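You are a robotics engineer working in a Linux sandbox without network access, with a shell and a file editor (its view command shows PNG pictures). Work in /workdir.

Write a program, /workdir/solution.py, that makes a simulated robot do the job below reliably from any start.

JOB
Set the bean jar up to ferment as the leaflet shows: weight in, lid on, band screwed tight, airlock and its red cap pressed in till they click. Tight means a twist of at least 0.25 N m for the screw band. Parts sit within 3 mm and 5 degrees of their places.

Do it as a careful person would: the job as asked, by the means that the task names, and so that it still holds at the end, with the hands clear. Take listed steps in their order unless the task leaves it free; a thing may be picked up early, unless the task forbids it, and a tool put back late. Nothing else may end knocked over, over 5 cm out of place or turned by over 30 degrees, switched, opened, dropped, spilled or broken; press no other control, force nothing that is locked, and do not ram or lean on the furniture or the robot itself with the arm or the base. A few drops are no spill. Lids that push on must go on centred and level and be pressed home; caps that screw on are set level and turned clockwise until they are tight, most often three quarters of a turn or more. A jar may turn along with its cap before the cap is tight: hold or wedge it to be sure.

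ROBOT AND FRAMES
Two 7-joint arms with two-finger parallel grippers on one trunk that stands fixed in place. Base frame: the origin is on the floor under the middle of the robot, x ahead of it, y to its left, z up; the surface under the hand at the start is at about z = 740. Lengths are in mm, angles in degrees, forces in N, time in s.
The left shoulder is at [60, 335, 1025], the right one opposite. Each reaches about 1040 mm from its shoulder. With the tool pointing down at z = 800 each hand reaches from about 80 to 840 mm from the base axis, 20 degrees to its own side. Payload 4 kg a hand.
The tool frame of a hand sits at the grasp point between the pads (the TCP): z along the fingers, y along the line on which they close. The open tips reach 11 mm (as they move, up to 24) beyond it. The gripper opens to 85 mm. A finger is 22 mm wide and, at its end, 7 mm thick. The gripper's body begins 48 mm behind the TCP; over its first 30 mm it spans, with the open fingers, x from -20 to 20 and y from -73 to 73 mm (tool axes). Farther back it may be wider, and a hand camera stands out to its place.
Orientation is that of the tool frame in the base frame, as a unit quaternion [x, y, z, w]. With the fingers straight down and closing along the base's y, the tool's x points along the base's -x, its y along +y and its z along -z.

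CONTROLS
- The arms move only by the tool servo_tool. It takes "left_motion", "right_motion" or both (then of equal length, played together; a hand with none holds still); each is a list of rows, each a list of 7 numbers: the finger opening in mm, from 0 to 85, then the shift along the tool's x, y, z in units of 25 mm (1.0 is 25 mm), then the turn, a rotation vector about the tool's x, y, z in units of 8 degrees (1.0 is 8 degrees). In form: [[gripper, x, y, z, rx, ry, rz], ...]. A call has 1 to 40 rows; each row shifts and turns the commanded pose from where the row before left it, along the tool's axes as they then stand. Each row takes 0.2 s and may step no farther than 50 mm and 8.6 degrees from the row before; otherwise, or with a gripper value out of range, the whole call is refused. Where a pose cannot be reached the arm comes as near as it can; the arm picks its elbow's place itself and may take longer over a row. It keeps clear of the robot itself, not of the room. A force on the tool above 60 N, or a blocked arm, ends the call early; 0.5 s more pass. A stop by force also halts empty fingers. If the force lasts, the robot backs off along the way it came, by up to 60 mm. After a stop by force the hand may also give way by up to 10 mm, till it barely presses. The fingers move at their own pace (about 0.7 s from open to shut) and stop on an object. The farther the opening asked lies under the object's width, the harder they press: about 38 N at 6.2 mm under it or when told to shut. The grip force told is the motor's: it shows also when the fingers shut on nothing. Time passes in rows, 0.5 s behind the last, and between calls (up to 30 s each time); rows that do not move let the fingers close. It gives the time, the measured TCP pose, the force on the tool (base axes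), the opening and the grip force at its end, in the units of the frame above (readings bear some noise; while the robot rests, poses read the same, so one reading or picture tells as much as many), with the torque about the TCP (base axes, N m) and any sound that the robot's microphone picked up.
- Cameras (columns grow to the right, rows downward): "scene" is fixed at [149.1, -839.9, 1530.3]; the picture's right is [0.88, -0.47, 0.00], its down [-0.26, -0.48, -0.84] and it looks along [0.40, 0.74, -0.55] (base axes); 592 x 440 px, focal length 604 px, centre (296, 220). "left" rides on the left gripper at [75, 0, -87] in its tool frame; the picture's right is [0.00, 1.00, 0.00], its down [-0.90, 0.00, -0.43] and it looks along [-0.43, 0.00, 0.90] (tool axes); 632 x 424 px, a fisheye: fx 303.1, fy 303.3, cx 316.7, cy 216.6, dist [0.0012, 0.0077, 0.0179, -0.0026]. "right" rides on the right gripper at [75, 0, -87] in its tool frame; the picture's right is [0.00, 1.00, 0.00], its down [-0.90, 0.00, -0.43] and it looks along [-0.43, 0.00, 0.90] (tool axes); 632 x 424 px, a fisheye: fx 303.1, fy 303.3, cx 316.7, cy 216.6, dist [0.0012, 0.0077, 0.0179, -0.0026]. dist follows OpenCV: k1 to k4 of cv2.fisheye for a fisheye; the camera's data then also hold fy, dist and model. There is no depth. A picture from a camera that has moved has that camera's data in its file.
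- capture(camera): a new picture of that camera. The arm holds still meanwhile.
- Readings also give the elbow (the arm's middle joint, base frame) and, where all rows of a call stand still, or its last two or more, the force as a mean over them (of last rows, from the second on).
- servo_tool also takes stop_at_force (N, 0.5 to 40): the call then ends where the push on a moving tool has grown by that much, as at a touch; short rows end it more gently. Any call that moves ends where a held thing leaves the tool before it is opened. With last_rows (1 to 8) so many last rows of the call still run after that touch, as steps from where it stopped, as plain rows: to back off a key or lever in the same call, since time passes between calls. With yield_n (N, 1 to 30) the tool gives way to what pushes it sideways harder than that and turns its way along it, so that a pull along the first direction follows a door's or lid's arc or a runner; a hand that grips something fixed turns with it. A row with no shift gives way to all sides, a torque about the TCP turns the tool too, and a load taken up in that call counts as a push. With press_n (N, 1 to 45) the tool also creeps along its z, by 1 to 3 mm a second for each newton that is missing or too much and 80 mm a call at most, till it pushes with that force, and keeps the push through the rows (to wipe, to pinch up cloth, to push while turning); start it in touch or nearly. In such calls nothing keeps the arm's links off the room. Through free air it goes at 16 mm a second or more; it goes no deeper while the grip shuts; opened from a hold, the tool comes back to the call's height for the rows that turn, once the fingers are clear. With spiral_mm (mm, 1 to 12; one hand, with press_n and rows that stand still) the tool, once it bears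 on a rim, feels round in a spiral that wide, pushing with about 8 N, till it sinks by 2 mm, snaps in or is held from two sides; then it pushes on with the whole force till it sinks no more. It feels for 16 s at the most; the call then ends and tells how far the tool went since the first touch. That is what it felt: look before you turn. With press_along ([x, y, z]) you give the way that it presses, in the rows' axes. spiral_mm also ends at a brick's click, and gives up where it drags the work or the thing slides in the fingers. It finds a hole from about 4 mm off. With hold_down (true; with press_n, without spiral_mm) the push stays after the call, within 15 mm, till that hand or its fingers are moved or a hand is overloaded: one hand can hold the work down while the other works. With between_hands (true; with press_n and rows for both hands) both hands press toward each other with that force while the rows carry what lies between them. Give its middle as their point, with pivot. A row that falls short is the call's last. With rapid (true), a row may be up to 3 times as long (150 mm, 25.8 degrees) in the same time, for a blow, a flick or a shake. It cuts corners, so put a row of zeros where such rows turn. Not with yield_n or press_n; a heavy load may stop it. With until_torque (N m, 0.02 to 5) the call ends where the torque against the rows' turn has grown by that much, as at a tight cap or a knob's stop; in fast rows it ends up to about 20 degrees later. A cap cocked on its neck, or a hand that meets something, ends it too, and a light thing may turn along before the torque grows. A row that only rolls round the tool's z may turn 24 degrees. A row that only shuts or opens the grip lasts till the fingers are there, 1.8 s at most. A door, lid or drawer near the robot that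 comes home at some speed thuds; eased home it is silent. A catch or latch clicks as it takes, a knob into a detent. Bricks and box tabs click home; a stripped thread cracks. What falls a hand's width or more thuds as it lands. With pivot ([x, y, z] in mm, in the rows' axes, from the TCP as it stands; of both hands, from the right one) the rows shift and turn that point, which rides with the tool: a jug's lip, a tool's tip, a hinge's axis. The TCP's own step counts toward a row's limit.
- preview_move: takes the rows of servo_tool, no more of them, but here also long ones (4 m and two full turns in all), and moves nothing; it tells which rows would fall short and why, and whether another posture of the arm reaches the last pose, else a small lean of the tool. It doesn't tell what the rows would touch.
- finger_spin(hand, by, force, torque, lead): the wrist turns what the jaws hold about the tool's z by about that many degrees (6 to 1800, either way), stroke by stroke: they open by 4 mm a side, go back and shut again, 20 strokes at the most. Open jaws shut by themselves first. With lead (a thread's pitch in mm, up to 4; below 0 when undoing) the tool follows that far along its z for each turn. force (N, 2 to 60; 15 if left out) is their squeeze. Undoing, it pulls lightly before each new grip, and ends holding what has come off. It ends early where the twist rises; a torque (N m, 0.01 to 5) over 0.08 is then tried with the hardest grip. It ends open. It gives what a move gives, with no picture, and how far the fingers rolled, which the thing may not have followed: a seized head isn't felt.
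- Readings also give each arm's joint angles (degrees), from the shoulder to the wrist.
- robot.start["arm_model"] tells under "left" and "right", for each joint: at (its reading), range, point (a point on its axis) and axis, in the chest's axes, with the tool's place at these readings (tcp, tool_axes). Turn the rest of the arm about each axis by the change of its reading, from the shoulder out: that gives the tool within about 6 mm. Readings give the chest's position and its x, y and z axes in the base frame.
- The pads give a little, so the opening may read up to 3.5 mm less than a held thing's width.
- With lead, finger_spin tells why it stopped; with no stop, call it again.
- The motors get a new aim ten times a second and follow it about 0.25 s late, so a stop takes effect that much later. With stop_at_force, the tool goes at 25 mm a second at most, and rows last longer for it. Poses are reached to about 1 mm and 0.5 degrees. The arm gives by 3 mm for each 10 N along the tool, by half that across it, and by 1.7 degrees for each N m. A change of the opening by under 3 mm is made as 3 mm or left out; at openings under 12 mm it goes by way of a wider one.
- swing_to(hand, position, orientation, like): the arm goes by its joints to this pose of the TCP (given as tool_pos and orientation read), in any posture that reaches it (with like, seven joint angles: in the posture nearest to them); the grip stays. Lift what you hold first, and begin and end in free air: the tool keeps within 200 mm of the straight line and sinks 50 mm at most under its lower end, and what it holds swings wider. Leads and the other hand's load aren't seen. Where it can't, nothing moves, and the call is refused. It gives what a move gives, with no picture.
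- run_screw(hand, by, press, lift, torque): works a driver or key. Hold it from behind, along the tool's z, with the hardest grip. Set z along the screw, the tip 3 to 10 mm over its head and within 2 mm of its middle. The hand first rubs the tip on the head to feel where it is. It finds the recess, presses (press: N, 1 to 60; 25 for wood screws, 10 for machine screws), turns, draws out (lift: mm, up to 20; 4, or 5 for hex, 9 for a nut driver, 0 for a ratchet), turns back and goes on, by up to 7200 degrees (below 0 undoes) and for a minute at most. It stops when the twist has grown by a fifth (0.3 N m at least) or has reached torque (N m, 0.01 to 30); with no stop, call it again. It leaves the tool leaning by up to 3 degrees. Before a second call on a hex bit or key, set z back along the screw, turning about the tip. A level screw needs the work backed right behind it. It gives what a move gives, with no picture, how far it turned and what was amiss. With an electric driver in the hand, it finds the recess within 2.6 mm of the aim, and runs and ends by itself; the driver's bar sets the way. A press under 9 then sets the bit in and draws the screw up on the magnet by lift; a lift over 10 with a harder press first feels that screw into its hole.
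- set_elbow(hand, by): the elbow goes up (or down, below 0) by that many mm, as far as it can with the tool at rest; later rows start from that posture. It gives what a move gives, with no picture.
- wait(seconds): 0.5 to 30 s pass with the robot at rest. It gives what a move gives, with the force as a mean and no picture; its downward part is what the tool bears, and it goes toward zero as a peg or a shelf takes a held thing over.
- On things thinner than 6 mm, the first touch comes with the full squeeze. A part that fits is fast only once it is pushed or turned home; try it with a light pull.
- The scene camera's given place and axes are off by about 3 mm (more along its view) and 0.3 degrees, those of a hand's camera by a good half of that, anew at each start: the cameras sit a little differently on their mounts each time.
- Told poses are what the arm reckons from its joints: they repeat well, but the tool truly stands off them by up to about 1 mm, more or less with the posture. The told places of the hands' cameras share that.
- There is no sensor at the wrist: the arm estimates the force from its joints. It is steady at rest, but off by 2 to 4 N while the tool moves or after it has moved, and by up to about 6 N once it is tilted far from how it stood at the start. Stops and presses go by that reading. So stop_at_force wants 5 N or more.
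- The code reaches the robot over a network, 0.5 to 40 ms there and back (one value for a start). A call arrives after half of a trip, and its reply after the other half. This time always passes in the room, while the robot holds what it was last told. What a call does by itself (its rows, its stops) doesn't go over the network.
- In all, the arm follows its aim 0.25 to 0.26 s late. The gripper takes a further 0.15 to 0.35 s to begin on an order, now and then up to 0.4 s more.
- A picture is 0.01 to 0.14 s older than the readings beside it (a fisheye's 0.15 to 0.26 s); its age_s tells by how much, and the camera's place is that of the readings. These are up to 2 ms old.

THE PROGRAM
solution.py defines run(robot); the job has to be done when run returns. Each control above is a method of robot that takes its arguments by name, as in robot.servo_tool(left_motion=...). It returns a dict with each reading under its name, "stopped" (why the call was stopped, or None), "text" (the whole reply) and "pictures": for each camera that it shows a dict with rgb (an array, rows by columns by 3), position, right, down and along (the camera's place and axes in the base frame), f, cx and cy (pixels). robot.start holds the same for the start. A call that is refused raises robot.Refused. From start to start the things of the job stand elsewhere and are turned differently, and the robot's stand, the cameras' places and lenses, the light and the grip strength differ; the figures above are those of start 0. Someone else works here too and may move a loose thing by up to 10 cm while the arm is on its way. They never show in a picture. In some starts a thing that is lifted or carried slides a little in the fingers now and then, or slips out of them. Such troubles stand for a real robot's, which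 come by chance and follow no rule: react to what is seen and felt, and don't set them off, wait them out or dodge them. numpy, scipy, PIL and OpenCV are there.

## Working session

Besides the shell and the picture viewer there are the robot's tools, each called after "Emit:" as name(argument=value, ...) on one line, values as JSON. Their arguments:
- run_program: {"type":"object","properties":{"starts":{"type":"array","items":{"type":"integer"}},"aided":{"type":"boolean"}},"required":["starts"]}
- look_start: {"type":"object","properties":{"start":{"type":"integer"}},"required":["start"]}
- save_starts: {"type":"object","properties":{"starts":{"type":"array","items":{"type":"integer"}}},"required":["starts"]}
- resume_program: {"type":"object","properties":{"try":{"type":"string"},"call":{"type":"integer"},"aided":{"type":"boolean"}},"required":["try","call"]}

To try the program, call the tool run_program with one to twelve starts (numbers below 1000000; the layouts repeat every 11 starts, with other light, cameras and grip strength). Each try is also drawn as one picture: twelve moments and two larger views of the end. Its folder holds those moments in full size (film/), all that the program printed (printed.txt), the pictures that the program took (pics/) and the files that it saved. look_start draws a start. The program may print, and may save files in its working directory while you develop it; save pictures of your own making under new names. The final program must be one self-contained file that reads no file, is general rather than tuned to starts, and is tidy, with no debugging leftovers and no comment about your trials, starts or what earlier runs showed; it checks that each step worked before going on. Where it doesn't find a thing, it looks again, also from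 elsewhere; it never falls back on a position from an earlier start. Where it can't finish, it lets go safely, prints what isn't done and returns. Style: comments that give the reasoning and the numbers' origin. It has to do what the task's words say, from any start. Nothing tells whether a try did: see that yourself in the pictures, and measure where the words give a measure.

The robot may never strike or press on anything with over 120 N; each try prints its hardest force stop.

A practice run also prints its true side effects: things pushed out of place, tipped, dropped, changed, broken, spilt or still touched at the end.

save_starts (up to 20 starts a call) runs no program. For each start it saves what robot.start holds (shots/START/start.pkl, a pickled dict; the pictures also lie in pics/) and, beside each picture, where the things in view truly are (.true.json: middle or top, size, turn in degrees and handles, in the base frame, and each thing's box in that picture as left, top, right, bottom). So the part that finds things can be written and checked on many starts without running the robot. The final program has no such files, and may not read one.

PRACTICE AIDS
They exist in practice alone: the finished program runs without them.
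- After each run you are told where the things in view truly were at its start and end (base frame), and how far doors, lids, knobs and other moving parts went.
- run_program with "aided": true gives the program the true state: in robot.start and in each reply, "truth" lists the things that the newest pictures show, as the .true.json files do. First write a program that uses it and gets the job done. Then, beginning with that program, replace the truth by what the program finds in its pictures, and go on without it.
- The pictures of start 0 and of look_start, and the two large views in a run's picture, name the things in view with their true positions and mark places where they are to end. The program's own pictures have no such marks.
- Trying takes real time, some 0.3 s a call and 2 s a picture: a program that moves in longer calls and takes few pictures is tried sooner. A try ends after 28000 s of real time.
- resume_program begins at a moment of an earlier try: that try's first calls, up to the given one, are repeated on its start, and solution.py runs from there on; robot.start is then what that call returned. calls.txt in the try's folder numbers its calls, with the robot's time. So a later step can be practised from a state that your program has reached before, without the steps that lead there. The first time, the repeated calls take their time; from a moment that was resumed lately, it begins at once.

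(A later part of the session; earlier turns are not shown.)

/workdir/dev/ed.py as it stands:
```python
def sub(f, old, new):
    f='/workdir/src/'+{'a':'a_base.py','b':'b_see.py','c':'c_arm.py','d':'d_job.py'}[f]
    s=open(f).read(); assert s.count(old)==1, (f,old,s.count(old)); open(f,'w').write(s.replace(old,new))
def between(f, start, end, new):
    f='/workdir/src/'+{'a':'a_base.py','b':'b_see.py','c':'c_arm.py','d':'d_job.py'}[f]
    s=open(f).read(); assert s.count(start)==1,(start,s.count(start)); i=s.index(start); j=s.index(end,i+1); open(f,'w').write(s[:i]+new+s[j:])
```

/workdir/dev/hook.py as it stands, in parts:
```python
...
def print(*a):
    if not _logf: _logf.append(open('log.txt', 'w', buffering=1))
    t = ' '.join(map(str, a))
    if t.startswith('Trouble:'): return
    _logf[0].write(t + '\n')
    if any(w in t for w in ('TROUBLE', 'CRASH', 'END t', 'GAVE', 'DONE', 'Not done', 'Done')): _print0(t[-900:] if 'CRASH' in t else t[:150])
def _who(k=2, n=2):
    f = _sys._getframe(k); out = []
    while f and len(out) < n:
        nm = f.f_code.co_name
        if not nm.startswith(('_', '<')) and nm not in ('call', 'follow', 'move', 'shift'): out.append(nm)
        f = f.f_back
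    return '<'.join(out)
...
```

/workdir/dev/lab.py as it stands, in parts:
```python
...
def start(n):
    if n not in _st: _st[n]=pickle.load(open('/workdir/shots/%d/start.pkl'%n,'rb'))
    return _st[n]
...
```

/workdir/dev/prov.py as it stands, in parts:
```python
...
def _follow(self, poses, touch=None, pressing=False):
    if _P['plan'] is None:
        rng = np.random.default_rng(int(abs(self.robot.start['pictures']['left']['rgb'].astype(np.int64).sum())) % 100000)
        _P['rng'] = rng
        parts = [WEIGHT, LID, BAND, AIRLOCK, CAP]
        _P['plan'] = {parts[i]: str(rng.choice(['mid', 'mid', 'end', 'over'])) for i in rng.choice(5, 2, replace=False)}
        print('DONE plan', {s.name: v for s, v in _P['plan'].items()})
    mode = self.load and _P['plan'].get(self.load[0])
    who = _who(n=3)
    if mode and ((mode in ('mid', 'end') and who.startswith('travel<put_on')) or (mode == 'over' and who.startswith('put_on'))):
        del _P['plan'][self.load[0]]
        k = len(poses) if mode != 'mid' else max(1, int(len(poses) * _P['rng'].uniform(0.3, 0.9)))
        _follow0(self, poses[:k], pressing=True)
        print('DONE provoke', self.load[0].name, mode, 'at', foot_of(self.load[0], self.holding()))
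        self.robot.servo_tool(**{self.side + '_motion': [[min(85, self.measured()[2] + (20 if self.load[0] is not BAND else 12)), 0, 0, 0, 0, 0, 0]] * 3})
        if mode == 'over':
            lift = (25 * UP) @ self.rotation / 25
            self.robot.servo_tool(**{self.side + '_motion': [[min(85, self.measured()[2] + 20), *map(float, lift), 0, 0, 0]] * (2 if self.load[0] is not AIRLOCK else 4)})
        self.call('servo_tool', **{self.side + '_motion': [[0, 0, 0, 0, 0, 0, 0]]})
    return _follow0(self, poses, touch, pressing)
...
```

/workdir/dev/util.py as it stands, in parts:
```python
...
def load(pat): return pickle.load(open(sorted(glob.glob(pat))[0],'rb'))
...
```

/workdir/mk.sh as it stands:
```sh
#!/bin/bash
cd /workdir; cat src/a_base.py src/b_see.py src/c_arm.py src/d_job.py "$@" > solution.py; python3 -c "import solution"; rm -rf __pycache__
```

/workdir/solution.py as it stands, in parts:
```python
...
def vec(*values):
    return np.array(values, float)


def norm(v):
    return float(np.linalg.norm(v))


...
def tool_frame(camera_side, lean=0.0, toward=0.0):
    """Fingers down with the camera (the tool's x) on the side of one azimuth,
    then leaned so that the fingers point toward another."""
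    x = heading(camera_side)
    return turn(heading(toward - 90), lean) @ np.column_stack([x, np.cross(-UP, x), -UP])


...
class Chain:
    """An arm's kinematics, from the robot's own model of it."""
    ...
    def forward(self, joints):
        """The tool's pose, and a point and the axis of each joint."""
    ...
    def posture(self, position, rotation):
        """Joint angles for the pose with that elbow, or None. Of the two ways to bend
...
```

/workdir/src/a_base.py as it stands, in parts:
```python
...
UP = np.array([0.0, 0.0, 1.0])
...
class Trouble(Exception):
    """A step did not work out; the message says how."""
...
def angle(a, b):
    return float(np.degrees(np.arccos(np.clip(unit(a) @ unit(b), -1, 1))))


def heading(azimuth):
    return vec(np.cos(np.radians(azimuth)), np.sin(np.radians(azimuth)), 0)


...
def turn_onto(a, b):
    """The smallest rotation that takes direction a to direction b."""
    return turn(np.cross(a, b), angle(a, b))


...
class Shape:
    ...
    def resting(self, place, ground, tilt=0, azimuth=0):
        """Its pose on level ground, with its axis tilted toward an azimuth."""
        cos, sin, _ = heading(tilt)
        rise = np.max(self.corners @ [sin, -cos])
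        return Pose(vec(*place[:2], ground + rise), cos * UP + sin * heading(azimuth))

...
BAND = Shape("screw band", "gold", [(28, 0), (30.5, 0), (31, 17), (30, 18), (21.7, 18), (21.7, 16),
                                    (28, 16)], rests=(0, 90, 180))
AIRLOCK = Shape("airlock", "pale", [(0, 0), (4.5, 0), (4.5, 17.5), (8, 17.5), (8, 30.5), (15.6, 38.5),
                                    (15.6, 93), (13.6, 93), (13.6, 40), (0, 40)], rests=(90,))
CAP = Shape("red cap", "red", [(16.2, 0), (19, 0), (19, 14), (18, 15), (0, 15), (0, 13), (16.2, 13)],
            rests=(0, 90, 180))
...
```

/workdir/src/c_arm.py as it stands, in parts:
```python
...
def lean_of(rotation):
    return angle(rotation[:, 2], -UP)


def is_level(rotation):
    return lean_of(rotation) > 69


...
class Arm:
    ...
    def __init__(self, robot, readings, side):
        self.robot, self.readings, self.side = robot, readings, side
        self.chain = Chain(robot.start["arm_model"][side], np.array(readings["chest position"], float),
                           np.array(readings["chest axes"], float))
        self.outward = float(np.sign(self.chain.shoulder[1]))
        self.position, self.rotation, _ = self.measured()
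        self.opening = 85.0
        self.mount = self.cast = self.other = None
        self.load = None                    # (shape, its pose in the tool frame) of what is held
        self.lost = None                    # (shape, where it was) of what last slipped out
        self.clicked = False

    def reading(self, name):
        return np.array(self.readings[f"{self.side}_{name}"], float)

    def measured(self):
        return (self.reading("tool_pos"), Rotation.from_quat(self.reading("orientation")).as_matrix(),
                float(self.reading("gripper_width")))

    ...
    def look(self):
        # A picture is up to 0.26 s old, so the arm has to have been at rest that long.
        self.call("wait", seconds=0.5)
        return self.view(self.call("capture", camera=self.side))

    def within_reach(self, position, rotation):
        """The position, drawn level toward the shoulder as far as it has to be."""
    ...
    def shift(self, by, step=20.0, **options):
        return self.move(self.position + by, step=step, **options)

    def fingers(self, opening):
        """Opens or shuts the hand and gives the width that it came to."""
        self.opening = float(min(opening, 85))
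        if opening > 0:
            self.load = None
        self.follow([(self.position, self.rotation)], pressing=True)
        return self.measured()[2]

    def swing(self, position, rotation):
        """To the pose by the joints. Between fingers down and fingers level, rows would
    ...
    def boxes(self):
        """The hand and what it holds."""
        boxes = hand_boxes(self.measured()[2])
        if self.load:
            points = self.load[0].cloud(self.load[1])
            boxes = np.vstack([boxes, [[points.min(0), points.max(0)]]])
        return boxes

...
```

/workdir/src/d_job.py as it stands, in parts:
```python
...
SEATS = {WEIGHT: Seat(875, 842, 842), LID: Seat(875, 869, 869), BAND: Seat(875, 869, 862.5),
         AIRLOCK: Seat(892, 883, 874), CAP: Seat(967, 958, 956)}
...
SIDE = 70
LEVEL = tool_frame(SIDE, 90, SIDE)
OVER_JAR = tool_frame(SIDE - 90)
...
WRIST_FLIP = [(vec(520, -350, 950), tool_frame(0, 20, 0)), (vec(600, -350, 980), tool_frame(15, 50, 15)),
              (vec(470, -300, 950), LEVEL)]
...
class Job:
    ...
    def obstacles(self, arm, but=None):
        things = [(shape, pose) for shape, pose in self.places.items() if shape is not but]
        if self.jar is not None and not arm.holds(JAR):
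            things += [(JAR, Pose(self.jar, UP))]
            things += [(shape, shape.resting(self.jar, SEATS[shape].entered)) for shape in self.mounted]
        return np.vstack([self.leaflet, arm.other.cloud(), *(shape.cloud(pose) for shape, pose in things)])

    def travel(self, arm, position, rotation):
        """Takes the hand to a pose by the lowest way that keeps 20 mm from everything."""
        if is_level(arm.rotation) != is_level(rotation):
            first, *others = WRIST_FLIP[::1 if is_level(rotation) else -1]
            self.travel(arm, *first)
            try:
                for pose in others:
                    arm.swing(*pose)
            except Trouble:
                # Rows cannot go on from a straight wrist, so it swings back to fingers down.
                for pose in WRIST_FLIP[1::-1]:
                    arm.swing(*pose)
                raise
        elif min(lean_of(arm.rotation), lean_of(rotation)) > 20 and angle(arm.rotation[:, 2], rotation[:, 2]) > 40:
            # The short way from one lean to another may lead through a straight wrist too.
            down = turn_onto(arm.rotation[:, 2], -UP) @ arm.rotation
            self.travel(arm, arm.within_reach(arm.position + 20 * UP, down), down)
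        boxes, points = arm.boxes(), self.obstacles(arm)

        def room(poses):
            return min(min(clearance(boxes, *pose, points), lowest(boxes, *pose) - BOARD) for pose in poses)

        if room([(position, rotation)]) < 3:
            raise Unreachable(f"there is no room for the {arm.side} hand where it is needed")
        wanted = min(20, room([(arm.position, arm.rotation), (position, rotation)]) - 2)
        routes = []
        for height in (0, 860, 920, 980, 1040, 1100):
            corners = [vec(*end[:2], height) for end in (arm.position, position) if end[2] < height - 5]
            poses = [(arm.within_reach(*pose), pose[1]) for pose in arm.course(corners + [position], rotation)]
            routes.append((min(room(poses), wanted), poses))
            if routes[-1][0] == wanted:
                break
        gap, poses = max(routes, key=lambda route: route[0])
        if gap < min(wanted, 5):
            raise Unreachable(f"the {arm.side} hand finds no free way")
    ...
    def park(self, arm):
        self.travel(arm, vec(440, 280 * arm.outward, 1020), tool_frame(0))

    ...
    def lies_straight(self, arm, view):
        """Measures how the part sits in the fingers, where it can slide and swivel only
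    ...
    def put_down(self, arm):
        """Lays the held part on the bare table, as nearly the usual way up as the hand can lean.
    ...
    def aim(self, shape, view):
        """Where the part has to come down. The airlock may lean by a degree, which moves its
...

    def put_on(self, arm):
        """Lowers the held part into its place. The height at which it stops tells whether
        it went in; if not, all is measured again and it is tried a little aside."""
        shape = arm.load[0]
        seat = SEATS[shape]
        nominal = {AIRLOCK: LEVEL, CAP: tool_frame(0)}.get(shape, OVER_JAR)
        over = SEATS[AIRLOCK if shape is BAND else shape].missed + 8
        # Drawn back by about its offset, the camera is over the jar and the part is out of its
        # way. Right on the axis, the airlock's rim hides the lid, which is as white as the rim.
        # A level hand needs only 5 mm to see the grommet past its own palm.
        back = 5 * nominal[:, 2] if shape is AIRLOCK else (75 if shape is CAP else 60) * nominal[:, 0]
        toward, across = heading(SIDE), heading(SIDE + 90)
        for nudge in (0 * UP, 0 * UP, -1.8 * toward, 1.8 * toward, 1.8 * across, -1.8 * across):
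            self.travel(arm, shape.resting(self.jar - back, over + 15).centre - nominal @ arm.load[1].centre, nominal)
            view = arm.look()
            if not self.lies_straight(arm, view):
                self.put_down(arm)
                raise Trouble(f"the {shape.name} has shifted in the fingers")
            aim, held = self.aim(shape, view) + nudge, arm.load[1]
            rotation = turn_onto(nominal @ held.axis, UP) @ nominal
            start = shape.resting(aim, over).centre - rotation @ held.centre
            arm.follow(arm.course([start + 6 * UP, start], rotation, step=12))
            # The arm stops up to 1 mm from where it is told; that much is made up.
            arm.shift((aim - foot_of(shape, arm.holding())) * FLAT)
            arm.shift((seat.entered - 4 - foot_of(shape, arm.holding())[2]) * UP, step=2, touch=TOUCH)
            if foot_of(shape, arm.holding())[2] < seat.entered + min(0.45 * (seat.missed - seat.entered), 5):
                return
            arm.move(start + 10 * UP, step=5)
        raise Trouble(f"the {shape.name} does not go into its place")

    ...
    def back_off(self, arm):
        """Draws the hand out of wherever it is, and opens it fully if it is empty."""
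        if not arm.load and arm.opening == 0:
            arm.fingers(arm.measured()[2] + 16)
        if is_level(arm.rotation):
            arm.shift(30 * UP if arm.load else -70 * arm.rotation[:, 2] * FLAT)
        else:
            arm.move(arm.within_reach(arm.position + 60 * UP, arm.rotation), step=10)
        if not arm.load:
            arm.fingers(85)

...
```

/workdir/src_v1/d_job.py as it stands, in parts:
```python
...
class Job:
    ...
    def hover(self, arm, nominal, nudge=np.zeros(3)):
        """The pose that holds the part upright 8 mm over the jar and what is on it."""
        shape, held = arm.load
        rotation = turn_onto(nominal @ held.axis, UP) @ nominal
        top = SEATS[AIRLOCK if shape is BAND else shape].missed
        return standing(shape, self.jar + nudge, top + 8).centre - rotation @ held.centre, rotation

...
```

View /workdir/view/a.png

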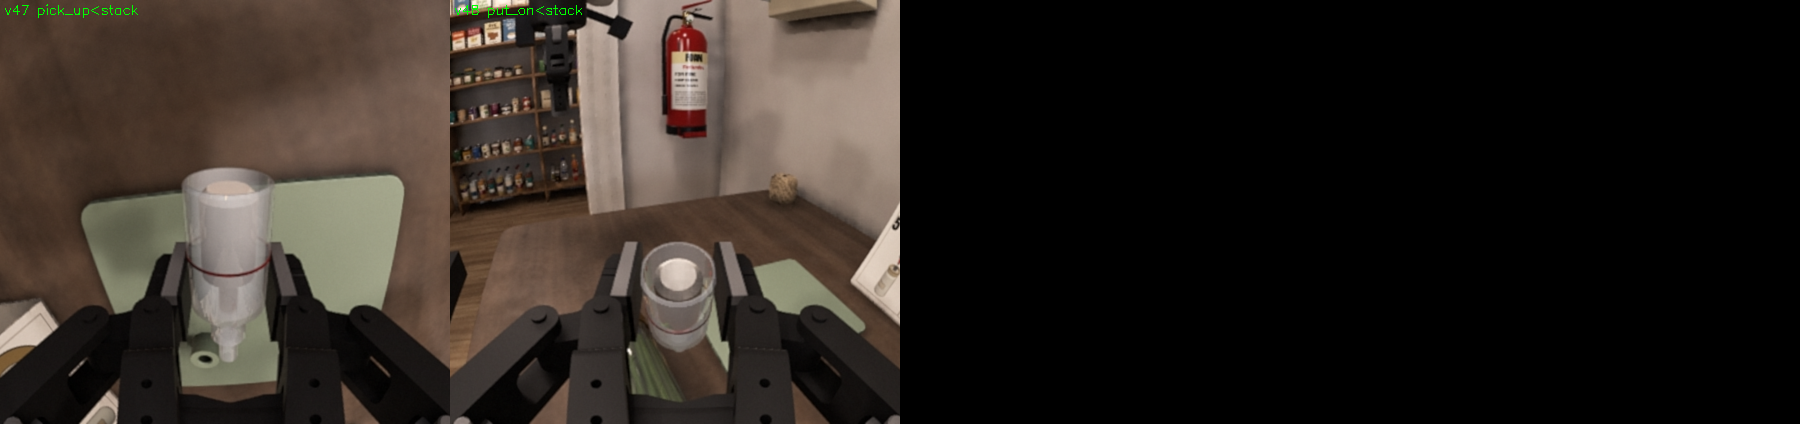

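Emit:
save_starts(starts=[46])

```text
shots/46: start.pkl, pics/000_scene.true.json, pics/000_right.true.json, pics/000_left.true.json
```

```bash
cd /workdir && python3 - <<'E'
import pickle,glob,numpy as np
np.set_printoptions(precision=0,suppress=True,linewidth=200)
for f in sorted(glob.glob('shots/*/start.pkl'),key=lambda f:int(f.split('/')[1])):
    s=pickle.load(open(f,'rb')); n=int(f.split('/')[1])
    L,R=np.array(s['left_joint angles']),np.array(s['right_joint angles'])
    if R[1]<12 or L[1]<8 or abs(R[0])>40 or n==46: print(n,L,R,np.array(s['left_tool_pos']),np.array(s['right_tool_pos']),np.array(s['left_elbow']),np.array(s['right_elbow']))
E
ls runs | sed 's/.*_start//' | sort -n | uniq -c | awk '{printf "%s:%s ",$2,$1}'; ls dev
```

```text
3 [ 15.  19. -22.  70.   7.  92. 145.] [-46.  34. -89.  82.  34.  96. 141.] [ 445.  115. 1125.] [ 452. -302. 1107.] [ 192.  302. 1423.] [ 213. -503. 1377.]
5 [ -1.  18. -36.  85.  10.  80. 145.] [-45.  34. -80.  80.  33.  93. 148.] [ 434.  153. 1066.] [ 477. -328. 1088.] [ 185.  338. 1427.] [ 213. -498. 1379.]
8 [  6.  15. -26.  78.   6.  88. 149.] [-42.  18. -80.  85.  18.  91. 144.] [ 432.  160. 1116.] [ 397. -233. 1125.] [ 164.  326. 1433.] [ 146. -423. 1426.]
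10 [ 19.  21. -19.  75.   7.  85. 143.] [-51.  38. -92.  94.  38.  88. 137.] [ 451.   91. 1081.] [ 439. -321. 1045.] [ 205.  286. 1417.] [ 210. -537. 1359.]
12 [ -1.  28. -33.  78.  15.  79. 148.] [-40.  16. -73.  89.  16.  86. 147.] [ 515.  173. 1028.] [ 397. -232. 1101.] [ 256.  341. 1397.] [ 139. -410. 1431.]
21 [ 20.  22. -20.  69.   7.  90. 142.] [121. -33.  80.  84.  33. 100. 144.] [ 453.   80. 1105.] [ 431. -331. 1133.] [ 211.  281. 1415.] [ 183. -516. 1382.]
24 [ -4.  16. -39.  80.  10.  86. 146.] [-42.  33. -85.  80.  33.  95. 142.] [ 430.  162. 1103.] [ 459. -291. 1106.] [ 174.  345. 1430.] [ 216. -488. 1382.]
25 [ -20.    4.   19.   85.   -2.   90. -141.] [-42.  33. -85.  82.  33.  94. 141.] [ 340.  540. 1137.] [ 460. -290. 1096.] [  91.  348. 1444.] [ 218. -490. 1381.]
32 [ 15.  21. -24.  70.   9.  90. 142.] [-41.  25. -87.  86.  25.  93. 136.] [ 450.   95. 1110.] [ 401. -225. 1118.] [ 207.  296. 1418.] [ 181. -449. 1410.]
34 [  2.  18. -33.  81.  10.  85. 145.] [130. -27.  83.  91.  27.  92. 133.] [ 436.  146. 1089.] [ 398. -232. 1110.] [ 183.  332. 1427.] [ 188. -465. 1402.]
35 [ 11.  20. -27.  80.   9.  82. 142.] [133. -46.  80.  93.  45.  95. 128.] [ 446.  112. 1068.] [ 460. -290. 1044.] [ 203.  308. 1420.] [ 270. -540. 1323.]
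38 [ 14.  19. -22.  70.   7.  92. 145.] [-45.  34. -89.  82.  35.  96. 140.] [ 445.  117. 1126.] [ 454. -299. 1100.] [ 191.  302. 1424.] [ 217. -502. 1375.]
46 [ 11.  18. -24.  79.   7.  85. 146.] [130. -45.  78.  93.  44.  96. 130.] [ 440.  133. 1090.] [ 451. -304. 1056.] [ 184.  313. 1427.] [ 255. -547. 1328.]
0:6 1:4 2:4 3:4 4:2 5:3 6:2 7:2 8:1 9:20 10:1 11:1 12:1 13:1 14:1 15:1 16:1 17:1 18:2 19:1 20:1 21:2 22:1 23:1 24:2 25:1 26:1 27:1 28:1 29:1 30:1 40:1 41:1 42:1 43:1 44:1 45:1 46:1 47:1 48:1 49:1 50:1 cs.py
e1.py
e10.py
e11.py
e12.py
e2.py
e3.py
e4.py
e5.py
e6.py
e7.py
e8.py
e9.py
ed.py
hook.py
k1.py
kin.py
lab.py
model9.py
prov.py
sf.py
show.py
st.py
sv.py
t1.py
t2.py
t3.py
t4.py
t5.py
t6.py
t7.py
t8.py
t9.py
tl.py
tumble.py
util.py
v.py
xlib.py
```

```bash
cd /workdir && ./mk.sh && cat > dev/k2.py <<'E'
import sys; sys.path.insert(0,'/workdir')
import pickle,numpy as np
from solution import *
np.set_printoptions(precision=0,suppress=True,linewidth=200)
s=pickle.load(open('/workdir/shots/46/start.pkl','rb'))
for side,o in (('right',-1),('left',1)):
  c=Chain(s['arm_model'][side],np.array(s['chest position']),np.array(s['chest axes']))
  def path(a,b):
    P=np.array([c.forward(a+(b-a)*t)[0] for t in np.linspace(0,1,21)]); return np.linalg.norm(P-P[0],axis=1).max(), (P[:,2]-P[0,2]).min()
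  def flip(j): 
    k=j*[1,-1,1,1,1,1,1]+[180,0,180,0,0,0,0]; return (k+180)%360-180
  for p in [(440,280,1020),(440,280,1100),(400,280,1050),(380,280,1050),(380,300,1100),(360,260,1050),(400,240,1050)]:
    p=vec(*p)*[1,o,1]; j=c.posture(p,tool_frame(0)); print(side,p,j,flip(j),np.array(path(flip(j),j)))
E
python3 dev/k2.py; grep -h "J \[" runs/0{28,29}_start21/log.txt | cut -c1-170 | head
```

```text
right [ 440. -280. 1020.] [-25.  16. -42.  97.  11.  71. -19.] [155. -16. 138.  97.  11.  71. -19.] [99.  0.]
right [ 440. -280. 1100.] [-27.  14. -45.  85.  10.  85. -18.] [153. -14. 135.  85.  10.  85. -18.] [83.  0.]
right [ 400. -280. 1050.] [-41.  12. -59.  99.  11.  75. -20.] [139. -12. 121.  99.  11.  75. -20.] [56. -3.]
right [ 380. -280. 1050.] [-52.  11. -70. 101.  11.  75. -21.] [128. -11. 110. 101.  11.  75. -21.] [42. -7.]
right [ 380. -300. 1100.] [-62.  10. -78.  94.  10.  84. -16.] [118. -10. 102.  94.  10.  84. -16.] [34. -9.]
right [ 360. -260. 1050.] [-58.  11. -81. 104.  11.  75. -25.] [122. -11.  99. 104.  11.  75. -25.] [ 33. -11.]
right [ 400. -240. 1050.] [-31.  13. -55.  97.  11.  76. -27.] [149. -13. 125.  97.  11.  76. -27.] [63. -2.]
left [ 440.  280. 1020.] [-27.  17. -45.  97.  13.  71. -20.] [153. -17. 135.  97.  13.  71. -20.] [101.   0.]
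left [ 440.  280. 1100.] [-29.  15. -48.  85.  11.  85. -19.] [151. -15. 132.  85.  11.  85. -19.] [85.  0.]
left [ 400.  280. 1050.] [-43.  13. -62.  99.  12.  76. -21.] [137. -13. 118.  99.  12.  76. -21.] [58. -4.]
left [ 380.  280. 1050.] [-53.  12. -73. 101.  12.  75. -22.] [127. -12. 107. 101.  12.  75. -22.] [45. -8.]
left [ 380.  300. 1100.] [-63.  11. -80.  94.  11.  84. -18.] [117. -11. 100.  94.  11.  84. -18.] [ 37. -11.]
left [ 360.  260. 1050.] [-59.  12. -83. 104.  12.  75. -27.] [121. -12.  97. 104.  12.  75. -27.] [ 35. -12.]
left [ 400.  240. 1050.] [-33.  13. -58.  97.  12.  76. -28.] [147. -13. 122.  97.  12.  76. -28.] [65. -3.]
  21.8 #9 r set_elbow mind_elbow<travel pos [695.7 -117.5 953.2] F [1.1 -1.2 -0.1] w 85.3 J [175, -55, 123, 58, 49, 76, -28] |  |  
  25.6 #13 r set_elbow mind_elbow<travel pos [721.9 -224.7 953.2] F [0.5 -1.1 -1.3] w 85.3 J [173, -48, 148, 58, 25, 68, -6] |  |  
 246.2 #144 l finger_spin tighten<manage pos [481.1 -40.1 888.2] F [-0.3 0.0 1.1] w 75.2 J [27, 45, -28, 74, 21, 66, 98] | the twist at the wrist rose to the torque asked
 353.6 #219 l servo_tool fingers<recover pos [439.8 280.6 1020.0] F [0.4 -0.9 -0.1] w 85.3 J [16, 12, 11, 98, -2, 70, -4] | stopped in row 1 (right hand): the held thing 
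 438.4 #289 r servo_tool press<click_in pos [478.9 -40.8 991.5] F [-0.2 0.5 1.5] w 19.1 J [13, 35, -39, 76, 22, 76, -52] | stopped in row 1 (right hand): the force on the
 479.5 #324 r servo_tool press<let_go pos [481.2 -40.3 982.3] F [0.5 -1.6 12.3] w 38.0 J [13, 36, -38, 77, 22, 75, -52] |  | snap 
  23.8 #9 r set_elbow mind_elbow<travel pos [695.7 -117.8 953.2] F [-0.1 0.5 -0.4] w 85.3 J [175, -55, 123, 58, 49, 76, -28] |  |  
  28.4 #13 r set_elbow mind_elbow<travel pos [721.8 -223.6 953.4] F [0.4 -1.3 -0.3] w 85.3 J [173, -48, 149, 58, 24, 68, -6] |  |  
 260.9 #158 l finger_spin tighten<manage pos [481.1 -41.0 888.4] F [-0.4 0.1 0.4] w 75.2 J [27, 45, -28, 74, 22, 66, 96] | the twist at the wrist rose to the torque asked
 403.7 #259 r servo_tool press<click_in pos [480.0 -40.9 990.8] F [-2.0 -1.6 21.3] w 22.1 J [13, 35, -38, 76, 22, 76, -52] |  | snap 
```

```bash
cd /workdir/dev && python3 - <<'E'
from ed import *
between('d','    def travel(self, arm, position, rotation):','        boxes, points = arm.boxes(), self.obstacles(arm)\n\n        def room','''    def travel(self, arm, position, rotation):
        """Takes the hand to a pose, and the arm into the posture that suits it."""
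        if abs(arm.reading("joint angles")[0]) > 100 and not is_level(arm.rotation):
            # A shoulder that is turned half round and bent backward soon meets its stop. At rest the
            # upper arm is nearly upright, so that swinging it round moves the tool by only 100 mm.
            self.steer(arm, *arm.rest)
            arm.swing(*arm.rest)
        if is_level(arm.rotation) != is_level(rotation):
            first, *others = WRIST_FLIP[::1 if is_level(rotation) else -1]
            self.travel(arm, *first)
            try:
                for pose in others:
                    arm.swing(*pose)
            except Trouble:
                # Rows cannot go on from a straight wrist, so it swings back to fingers down.
                for pose in WRIST_FLIP[1::-1]:
                    arm.swing(*pose)
                raise
        elif min(lean_of(arm.rotation), lean_of(rotation)) > 20 and angle(arm.rotation[:, 2], rotation[:, 2]) > 40:
            # The short way from one lean to another may lead through a straight wrist too.
            down = turn_onto(arm.rotation[:, 2], -UP) @ arm.rotation
            self.steer(arm, arm.within_reach(arm.position + 20 * UP, down), down)
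        self.steer(arm, position, rotation)

    def steer(self, arm, position, rotation):
        """Moves the hand by the lowest way that keeps 20 mm from everything."""
''')
sub('d','self.travel(arm, vec(440, 280 * arm.outward, 1020), tool_frame(0))','self.travel(arm, *arm.rest)')
sub('c','''        self.position, self.rotation, _ = self.measured()
        self.opening = 85.0
''','''        self.rest = vec(440, 280 * self.outward, 1020), tool_frame(0)       # out of the other arm's way
        self.position, self.rotation, _ = self.measured()
        self.opening = 85.0
''')
between('d','    def put_on(self, arm):','            aim, held = self.aim(','''    def hover(self, arm, height, rotation):
        """Brings the held part's foot to that height near the jar, and gives a view of both."""
        shape = arm.load[0]
        # Drawn back by about its offset, the camera is over the jar and the part is out of its
        # way. Right on the axis, the airlock's rim hides the lid, which is as white as the rim.
        # A level hand needs only 5 mm to see the grommet past its own palm.
        back = 5 * rotation[:, 2] if shape is AIRLOCK else (75 if shape is CAP else 60) * rotation[:, 0]
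        # The airlock can slide down by 45 mm and still hang in the fingers. Its stem would then
        # sweep the jar over, so it comes and goes that much higher.
        for spare in (45, 0) if shape is AIRLOCK else (0,):
            position = shape.resting(self.jar - back, height + spare).centre - rotation @ arm.load[1].centre
            self.travel(arm, position, rotation)
            view = arm.look()
            if not self.lies_straight(arm, view):
                arm.shift((45 - spare) * UP)
                self.put_down(arm)
                raise Trouble(f"the {shape.name} has shifted in the fingers")
        return view

    def put_on(self, arm):
        """Lowers the held part into its place. The height at which it stops tells whether
        it went in; if not, all is measured again and it is tried a little aside."""
        shape = arm.load[0]
        seat = SEATS[shape]
        nominal = {AIRLOCK: LEVEL, CAP: tool_frame(0)}.get(shape, OVER_JAR)
        over = SEATS[AIRLOCK if shape is BAND else shape].missed + 8
        toward, across = heading(SIDE), heading(SIDE + 90)
        for nudge in (0 * UP, 0 * UP, -1.8 * toward, 1.8 * toward, 1.8 * across, -1.8 * across):
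            view = self.hover(arm, over + 15, nominal)
''')
sub('d','arm.shift(30 * UP if arm.load else','arm.shift(45 * UP if arm.load else')
E
cd ..; sed -i "s/'travel<put_on'/'steer<travel<hover'/; s/(mode == 'over' and who.startswith('put_on'))/(mode == 'over' and who.startswith('put_on'))/" dev/prov.py; sed -i "s/if not nm.startswith(('_', '<')) and nm not in ('call', 'follow', 'move', 'shift')/if not nm.startswith(('_', '<')) and nm not in ('call', 'follow', 'move', 'shift', 'steer')/" dev/hook.py; sed -i "s/'steer<travel<hover'/'travel<hover'/" dev/prov.py; ./mk.sh dev/hook.py; grep -n "def hover" -A48 src/d_job.py | tail -22
```

```text
540-        for nudge in (0 * UP, 0 * UP, -1.8 * toward, 1.8 * toward, 1.8 * across, -1.8 * across):
541-            view = self.hover(arm, over + 15, nominal)
542-            aim, held = self.aim(shape, view) + nudge, arm.load[1]
543-            rotation = turn_onto(nominal @ held.axis, UP) @ nominal
544-            start = shape.resting(aim, over).centre - rotation @ held.centre
545-            arm.follow(arm.course([start + 6 * UP, start], rotation, step=12))
546-            # The arm stops up to 1 mm from where it is told; that much is made up.
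547-            arm.shift((aim - foot_of(shape, arm.holding())) * FLAT)
548-            arm.shift((seat.entered - 4 - foot_of(shape, arm.holding())[2]) * UP, step=2, touch=TOUCH)
549-            if foot_of(shape, arm.holding())[2] < seat.entered + min(0.45 * (seat.missed - seat.entered), 5):
550-                return
551-            arm.move(start + 10 * UP, step=5)
552-        raise Trouble(f"the {shape.name} does not go into its place")
553-
554-    def press(self, arm, force, depth):
555-        """Pushes down until it clicks, the force is reached or the tool has sunk by depth.
556-        The arm is a spring of 2 to 3 N a mm, so 2 mm steps raise the push gently."""
557-        start, height = arm.position, arm.measured()[0][2]
558-        rest = arm.reading("contact_force")[2]
559-        while (not arm.clicked and arm.reading("contact_force")[2] - rest < force
560-               and height - arm.measured()[0][2] < depth and start[2] - arm.position[2] < depth + 35):
561-            try:
```

Emit:
run_program(starts=[45,46,34,35,51,52,53,54,55,56,57,58], aided=true)

```text
start 45: the program ran to its end; ended at 547 s after 375 calls; force stops 0; side effects: none; picture: runs/035_start45/film.png
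truly, at the start (base frame, mm): bean jar middle [657.0, -65.0, 807.0], turned -110.0 degrees; pickle weight middle [725.0, 83.0, 761.0], turned -40.0 degrees; vented lid middle [785.0, 192.0, 759.0], turned 16.0 degrees; screw band middle [577.0, 122.0, 757.0], turned 121.0 degrees; airlock middle [648.0, -342.0, 764.0], turned 165.0 degrees; airlock cap middle [740.0, -255.0, 755.0], turned 86.0 degrees; pale green board middle [689.0, 114.0, 744.0], turned -93.0 degrees; pale green peg board middle [655.0, -258.0, 754.0], turned -102.0 degrees
truly, at the end (base frame, mm): bean jar middle [658.0, -64.0, 807.0], turned -110.0 degrees; pickle weight middle [658.0, -65.0, 855.0], turned -29.0 degrees; vented lid middle [658.0, -64.0, 880.0], turned 4.0 degrees; screw band middle [658.0, -64.0, 871.0], turned -85.0 degrees; airlock middle [658.0, -64.0, 920.0], turned 24.0 degrees; airlock cap middle [658.0, -64.0, 964.0], turned 77.0 degrees; pale green peg board middle [655.0, -258.0, 754.0], turned -102.0 degrees; pale green board middle [689.0, 114.0, 744.0], turned -93.0 degrees
  97.6 #71 TROUBLE travel<hover: the weight slipped out of the fingers
 330.4 #216 TROUBLE travel<travel: the airlock slipped out of the fingers
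Done: the jar is set up to ferment.
END t 547 calls 375 pics 86

start 46: the program ran to its end; ended at 508 s after 348 calls; force stops 0; side effects: none; picture: runs/035_start46/film.png
truly, at the start (base frame, mm): bean jar middle [729.0, -91.0, 807.0], turned -74.0 degrees; pickle weight middle [770.0, 90.0, 761.0], turned -16.0 degrees; vented lid middle [627.0, 19.0, 756.0], turned -161.0 degrees; screw band middle [669.0, 142.0, 757.0], turned 18.0 degrees; airlock middle [743.0, -195.0, 764.0], turned -109.0 degrees; airlock cap middle [708.0, -350.0, 755.0], turned 172.0 degrees; pale green peg board middle [730.0, -272.0, 754.0], turned -94.0 degrees
truly, at the end (base frame, mm): bean jar middle [730.0, -88.0, 807.0], turned -76.0 degrees; pickle weight middle [731.0, -86.0, 855.0], turned -19.0 degrees; vented lid middle [730.0, -87.0, 880.0], turned 158.0 degrees; screw band middle [730.0, -88.0, 871.0], turned -165.0 degrees; airlock middle [730.0, -86.0, 921.0], turned -78.0 degrees; airlock cap middle [730.0, -86.0, 964.0], turned 167.0 degrees; pale green peg board middle [730.0, -272.0, 754.0], turned -94.0 degrees; pale green board middle [746.0, 110.0, 744.0], turned -90.0 degrees
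 304.2 #185 TROUBLE grasp<pick_up: the airlock is no longer where it was
Done: the jar is set up to ferment.
END t 508 calls 348 pics 72

start 34: the program ran to its end; ended at 484 s after 332 calls; force stops 0; side effects: none; picture: runs/035_start34/film.png
truly, at the start (base frame, mm): bean jar middle [657.0, -65.0, 807.0], turned -110.0 degrees; pickle weight middle [725.0, 83.0, 761.0], turned -40.0 degrees; vented lid middle [785.0, 192.0, 759.0], turned 16.0 degrees; screw band middle [577.0, 122.0, 757.0], turned 121.0 degrees; airlock middle [648.0, -342.0, 764.0], turned 165.0 degrees; airlock cap middle [740.0, -255.0, 755.0], turned 86.0 degrees; pale green board middle [689.0, 114.0, 744.0], turned -93.0 degrees; pale green peg board middle [655.0, -258.0, 754.0], turned -102.0 degrees
truly, at the end (base frame, mm): bean jar middle [657.0, -65.0, 807.0], turned -110.0 degrees; pickle weight middle [658.0, -65.0, 855.0], turned -39.0 degrees; vented lid middle [657.0, -65.0, 880.0], turned -13.0 degrees; screw band middle [657.0, -65.0, 871.0], turned -83.0 degrees; airlock middle [657.0, -65.0, 920.0], turned -98.0 degrees; airlock cap middle [657.0, -65.0, 964.0], turned 80.0 degrees; pale green peg board middle [655.0, -258.0, 754.0], turned -102.0 degrees; pale green board middle [689.0, 114.0, 744.0], turned -93.0 degrees
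Done: the jar is set up to ferment.
END t 484 calls 332 pics 67

start 35: the program ran to its end; ended at 510 s after 342 calls; force stops 0; side effects: none; picture: runs/035_start35/film.png
truly, at the start (base frame, mm): bean jar middle [729.0, -91.0, 807.0], turned -74.0 degrees; pickle weight middle [770.0, 90.0, 761.0], turned -16.0 degrees; vented lid middle [627.0, 19.0, 756.0], turned -161.0 degrees; screw band middle [669.0, 142.0, 757.0], turned 18.0 degrees; airlock middle [743.0, -195.0, 764.0], turned -109.0 degrees; airlock cap middle [708.0, -350.0, 755.0], turned 172.0 degrees; pale green peg board middle [730.0, -272.0, 754.0], turned -94.0 degrees; pale green board middle [746.0, 110.0, 744.0], turned -90.0 degrees
truly, at the end (base frame, mm): bean jar middle [729.0, -90.0, 807.0], turned -74.0 degrees; pickle weight middle [728.0, -90.0, 855.0], turned -16.0 degrees; vented lid middle [729.0, -90.0, 880.0], turned -116.0 degrees; screw band middle [729.0, -90.0, 871.0], turned -166.0 degrees; airlock middle [729.0, -90.0, 921.0], turned -110.0 degrees; airlock cap middle [729.0, -90.0, 964.0], turned 171.0 degrees; pale green peg board middle [730.0, -272.0, 754.0], turned -94.0 degrees; pale green board middle [746.0, 110.0, 744.0], turned -90.0 degrees
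 145.8 #99 TROUBLE grasp<pick_up: the lid is no longer where it was
Done: the jar is set up to ferment.
END t 510 calls 342 pics 72

start 51: the program ran to its end; ended at 611 s after 418 calls; force stops 0; side effects: none; picture: runs/035_start51/film.png
truly, at the start (base frame, mm): bean jar middle [711.0, 39.0, 807.0], turned -110.0 degrees; pickle weight middle [845.0, 106.0, 758.0], turned -99.0 degrees; vented lid middle [707.0, 261.0, 759.0], turned 72.0 degrees; screw band middle [655.0, 170.0, 757.0], turned -171.0 degrees; airlock middle [706.0, -254.0, 764.0], turned 56.0 degrees; airlock cap middle [625.0, -151.0, 753.0], turned -80.0 degrees; pale green board middle [727.0, 203.0, 744.0], turned -86.0 degrees
truly, at the end (base frame, mm): bean jar middle [709.0, 40.0, 807.0], turned -110.0 degrees; pickle weight middle [710.0, 40.0, 855.0], turned -175.0 degrees; vented lid middle [710.0, 40.0, 880.0], turned 58.0 degrees; screw band middle [709.0, 40.0, 871.0], turned 4.0 degrees; airlock middle [710.0, 40.0, 920.0], turned -12.0 degrees; airlock cap middle [710.0, 40.0, 964.0], turned -79.0 degrees; pale green board middle [727.0, 203.0, 744.0], turned -86.0 degrees; pale green peg board middle [746.0, -190.0, 754.0], turned -90.0 degrees
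 337.9 #214 TROUBLE travel<travel: the airlock slipped out of the fingers
 356.2 #229 TROUBLE plan_grasp<grasp: the right hand cannot get at the airlock
 369.5 #239 TROUBLE plan_grasp<grasp: the right hand cannot get at the airlock
 382.2 #249 TROUBLE plan_grasp<grasp: the right hand cannot get at the airlock
 395.1 #259 TROUBLE plan_grasp<grasp: the right hand cannot get at the airlock
 410.6 #269 TROUBLE plan_grasp<grasp: the right hand cannot get at the airlock
 424.5 #279 TROUBLE plan_grasp<grasp: the right hand cannot get at the airlock
Done: the jar is set up to ferment.
END t 611 calls 418 pics 89

start 52: the program ran to its end; ended at 517 s after 357 calls; force stops 0; side effects: none; picture: runs/035_start52/film.png
truly, at the start (base frame, mm): bean jar middle [677.0, -80.0, 807.0], turned -83.0 degrees; pickle weight middle [707.0, 84.0, 761.0], turned 102.0 degrees; vented lid middle [785.0, 209.0, 759.0], turned 65.0 degrees; screw band middle [583.0, 75.0, 755.0], turned -46.0 degrees; airlock middle [651.0, -363.0, 764.0], turned -16.0 degrees; airlock cap middle [713.0, -303.0, 755.0], turned -138.0 degrees
truly, at the end (base frame, mm): bean jar middle [678.0, -77.0, 807.0], turned -82.0 degrees; pickle weight middle [678.0, -77.0, 855.0], turned 105.0 degrees; vented lid middle [678.0, -76.0, 880.0], turned 50.0 degrees; screw band middle [678.0, -77.0, 871.0], turned 100.0 degrees; airlock middle [678.0, -76.0, 920.0], turned -98.0 degrees; airlock cap middle [678.0, -76.0, 964.0], turned -138.0 degrees; pale green peg board middle [689.0, -265.0, 754.0], turned -96.0 degrees; pale green board middle [698.0, 146.0, 744.0], turned -91.0 degrees
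Done: the jar is set up to ferment.
END t 517 calls 357 pics 71

start 53: the program ran to its end; ended at 523 s after 364 calls; force stops 0; side effects: none; picture: runs/035_start53/film.png
truly, at the start (base frame, mm): bean jar middle [690.0, -15.0, 807.0], turned -83.0 degrees; pickle weight middle [703.0, 149.0, 761.0], turned -20.0 degrees; vented lid middle [732.0, 269.0, 759.0], turned 105.0 degrees; screw band middle [604.0, 129.0, 757.0], turned -35.0 degrees; airlock middle [575.0, -248.0, 764.0], turned 36.0 degrees; airlock cap middle [662.0, -167.0, 755.0], turned -97.0 degrees; pale green board middle [664.0, 196.0, 744.0], turned -78.0 degrees; pale green peg board middle [681.0, -251.0, 754.0], turned -97.0 degrees
truly, at the end (base frame, mm): bean jar middle [691.0, -12.0, 807.0], turned -84.0 degrees; pickle weight middle [692.0, -12.0, 855.0], turned -21.0 degrees; vented lid middle [691.0, -12.0, 880.0], turned 90.0 degrees; screw band middle [691.0, -12.0, 871.0], turned 139.0 degrees; airlock middle [691.0, -12.0, 920.0], turned -110.0 degrees; airlock cap middle [691.0, -12.0, 964.0], turned -118.0 degrees; pale green board middle [664.0, 196.0, 744.0], turned -78.0 degrees; pale green peg board middle [681.0, -251.0, 754.0], turned -97.0 degrees
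 135.1 #97 TROUBLE grasp<pick_up: the lid is no longer where it was
Done: the jar is set up to ferment.
END t 523 calls 364 pics 74

start 54: the program ran to its end; ended at 448 s after 302 calls; force stops 0; side effects: none; picture: runs/035_start54/film.png
truly, at the start (base frame, mm): bean jar middle [723.0, -169.0, 807.0], turned -66.0 degrees; pickle weight middle [623.0, 40.0, 758.0], turned 5.0 degrees; vented lid middle [740.0, 145.0, 759.0], turned -100.0 degrees; screw band middle [765.0, -12.0, 757.0], turned -171.0 degrees; airlock middle [716.0, -359.0, 764.0], turned 43.0 degrees; airlock cap middle [695.0, -267.0, 755.0], turned -155.0 degrees; pale green peg board middle [743.0, -339.0, 754.0], turned -89.0 degrees
truly, at the end (base frame, mm): bean jar middle [724.0, -168.0, 807.0], turned -65.0 degrees; pickle weight middle [723.0, -168.0, 855.0], turned -25.0 degrees; vented lid middle [724.0, -168.0, 880.0], turned -113.0 degrees; screw band middle [724.0, -168.0, 871.0], turned 15.0 degrees; airlock middle [724.0, -168.0, 920.0], turned -111.0 degrees; airlock cap middle [724.0, -168.0, 964.0], turned -165.0 degrees; pale green peg board middle [743.0, -339.0, 754.0], turned -89.0 degrees
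Done: the jar is set up to ferment.
END t 448 calls 302 pics 65

start 55: the program ran to its end; ended at 591 s after 430 calls; force stops 0; side effects: none; picture: runs/035_start55/film.png
truly, at the start (base frame, mm): bean jar middle [660.0, -24.0, 807.0], turned -70.0 degrees; pickle weight middle [619.0, 216.0, 761.0], turned -174.0 degrees; vented lid middle [674.0, 282.0, 759.0], turned 83.0 degrees; screw band middle [584.0, 119.0, 755.0], turned -170.0 degrees; airlock middle [653.0, -143.0, 764.0], turned -107.0 degrees; airlock cap middle [732.0, -229.0, 755.0], turned -171.0 degrees
truly, at the end (base frame, mm): bean jar middle [660.0, -26.0, 807.0], turned -65.0 degrees; pickle weight middle [660.0, -26.0, 855.0], turned -179.0 degrees; vented lid middle [660.0, -26.0, 880.0], turned 65.0 degrees; screw band middle [660.0, -26.0, 871.0], turned -49.0 degrees; airlock middle [660.0, -26.0, 920.0], turned 86.0 degrees; airlock cap middle [660.0, -25.0, 964.0], turned 150.0 degrees; pale green peg board middle [685.0, -196.0, 754.0], turned -95.0 degrees; pale green board middle [698.0, 182.0, 744.0], turned -99.0 degrees
  94.8 #67 TROUBLE grasp<pick_up: the weight is no longer where it was
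 327.5 #213 TROUBLE travel<travel: the airlock slipped out of the fingers
 570.7 #404 TROUBLE travel<close_views: the right arm did not get where it was sent
 575.0 #410 TROUBLE travel<close_views: the right arm did not get where it was sent
 577.1 #413 TROUBLE travel<close_views: the right arm did not get where it was sent
 579.3 #416 TROUBLE travel<close_views: the right arm did not get where it was sent
 582.4 #418 TROUBLE travel<park: the right arm did not get where it was sent
 585.3 #422 TROUBLE travel<park: the right arm did not get where it was sent
 588.1 #426 TROUBLE travel<park: the right arm did not get where it was sent
 591.0 #430 TROUBLE travel<park: the right arm did not get where it was sent
Not done: put the jar back, draw the hands back.
END t 591 calls 430 pics 84

start 56: the program ran to its end; ended at 476 s after 332 calls; force stops 0; side effects: none; picture: runs/035_start56/film.png
truly, at the start (base frame, mm): bean jar middle [657.0, -65.0, 807.0], turned -110.0 degrees; pickle weight middle [725.0, 83.0, 761.0], turned -40.0 degrees; vented lid middle [785.0, 192.0, 759.0], turned 16.0 degrees; screw band middle [577.0, 122.0, 757.0], turned 121.0 degrees; airlock middle [648.0, -342.0, 764.0], turned 165.0 degrees; airlock cap middle [740.0, -255.0, 755.0], turned 86.0 degrees; pale green peg board middle [655.0, -258.0, 754.0], turned -102.0 degrees
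truly, at the end (base frame, mm): bean jar middle [658.0, -65.0, 807.0], turned -110.0 degrees; pickle weight middle [659.0, -65.0, 855.0], turned -36.0 degrees; vented lid middle [658.0, -65.0, 880.0], turned -4.0 degrees; screw band middle [658.0, -65.0, 871.0], turned -83.0 degrees; airlock middle [658.0, -65.0, 920.0], turned -97.0 degrees; airlock cap middle [658.0, -64.0, 964.0], turned 79.0 degrees; pale green peg board middle [655.0, -258.0, 754.0], turned -102.0 degrees; pale green board middle [689.0, 114.0, 744.0], turned -93.0 degrees
 363.0 #243 TROUBLE press<click_in: the right arm was stopped: stopped in row 7 (right hand): the held thing left the tool; the commanded pose is now 
Done: the jar is set up to ferment.
END t 476 calls 332 pics 67

start 57: the program ran to its end; ended at 576 s after 406 calls; force stops 0; side effects: none; picture: runs/035_start57/film.png
truly, at the start (base frame, mm): bean jar middle [729.0, -91.0, 807.0], turned -74.0 degrees; pickle weight middle [770.0, 90.0, 761.0], turned -16.0 degrees; vented lid middle [627.0, 19.0, 756.0], turned -161.0 degrees; screw band middle [669.0, 142.0, 757.0], turned 18.0 degrees; airlock middle [743.0, -195.0, 764.0], turned -109.0 degrees; airlock cap middle [708.0, -350.0, 755.0], turned 172.0 degrees; pale green board middle [746.0, 110.0, 744.0], turned -90.0 degrees
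truly, at the end (base frame, mm): bean jar middle [728.0, -90.0, 807.0], turned -72.0 degrees; pickle weight middle [729.0, -89.0, 855.0], turned -15.0 degrees; vented lid middle [728.0, -89.0, 880.0], turned 155.0 degrees; screw band middle [728.0, -90.0, 871.0], turned -162.0 degrees; airlock middle [728.0, -89.0, 920.0], turned -110.0 degrees; airlock cap middle [728.0, -89.0, 964.0], turned 172.0 degrees; pale green peg board middle [730.0, -272.0, 754.0], turned -94.0 degrees; pale green board middle [746.0, 110.0, 744.0], turned -90.0 degrees
 490.4 #340 TROUBLE put_on<stack: the red cap does not go into its place
Done: the jar is set up to ferment.
END t 576 calls 406 pics 83

start 58: the program ran to its end; ended at 473 s after 322 calls; force stops 0; side effects: none; picture: runs/035_start58/film.png
truly, at the start (base frame, mm): bean jar middle [675.0, -84.0, 807.0], turned -100.0 degrees; pickle weight middle [702.0, 57.0, 761.0], turned -118.0 degrees; vented lid middle [761.0, 174.0, 759.0], turned -16.0 degrees; screw band middle [581.0, 15.0, 755.0], turned -164.0 degrees; airlock middle [677.0, -331.0, 764.0], turned 150.0 degrees; airlock cap middle [600.0, -197.0, 755.0], turned 26.0 degrees; pale green board middle [697.0, 91.0, 744.0], turned -92.0 degrees
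truly, at the end (base frame, mm): bean jar middle [675.0, -82.0, 807.0], turned -109.0 degrees; pickle weight middle [676.0, -81.0, 855.0], turned -118.0 degrees; vented lid middle [675.0, -82.0, 880.0], turned -21.0 degrees; screw band middle [675.0, -82.0, 871.0], turned -31.0 degrees; airlock middle [675.0, -82.0, 920.0], turned -119.0 degrees; airlock cap middle [675.0, -82.0, 964.0], turned 14.0 degrees; pale green peg board middle [647.0, -281.0, 754.0], turned -97.0 degrees; pale green board middle [697.0, 91.0, 744.0], turned -92.0 degrees
Done: the jar is set up to ferment.
END t 473 calls 322 pics 67
```

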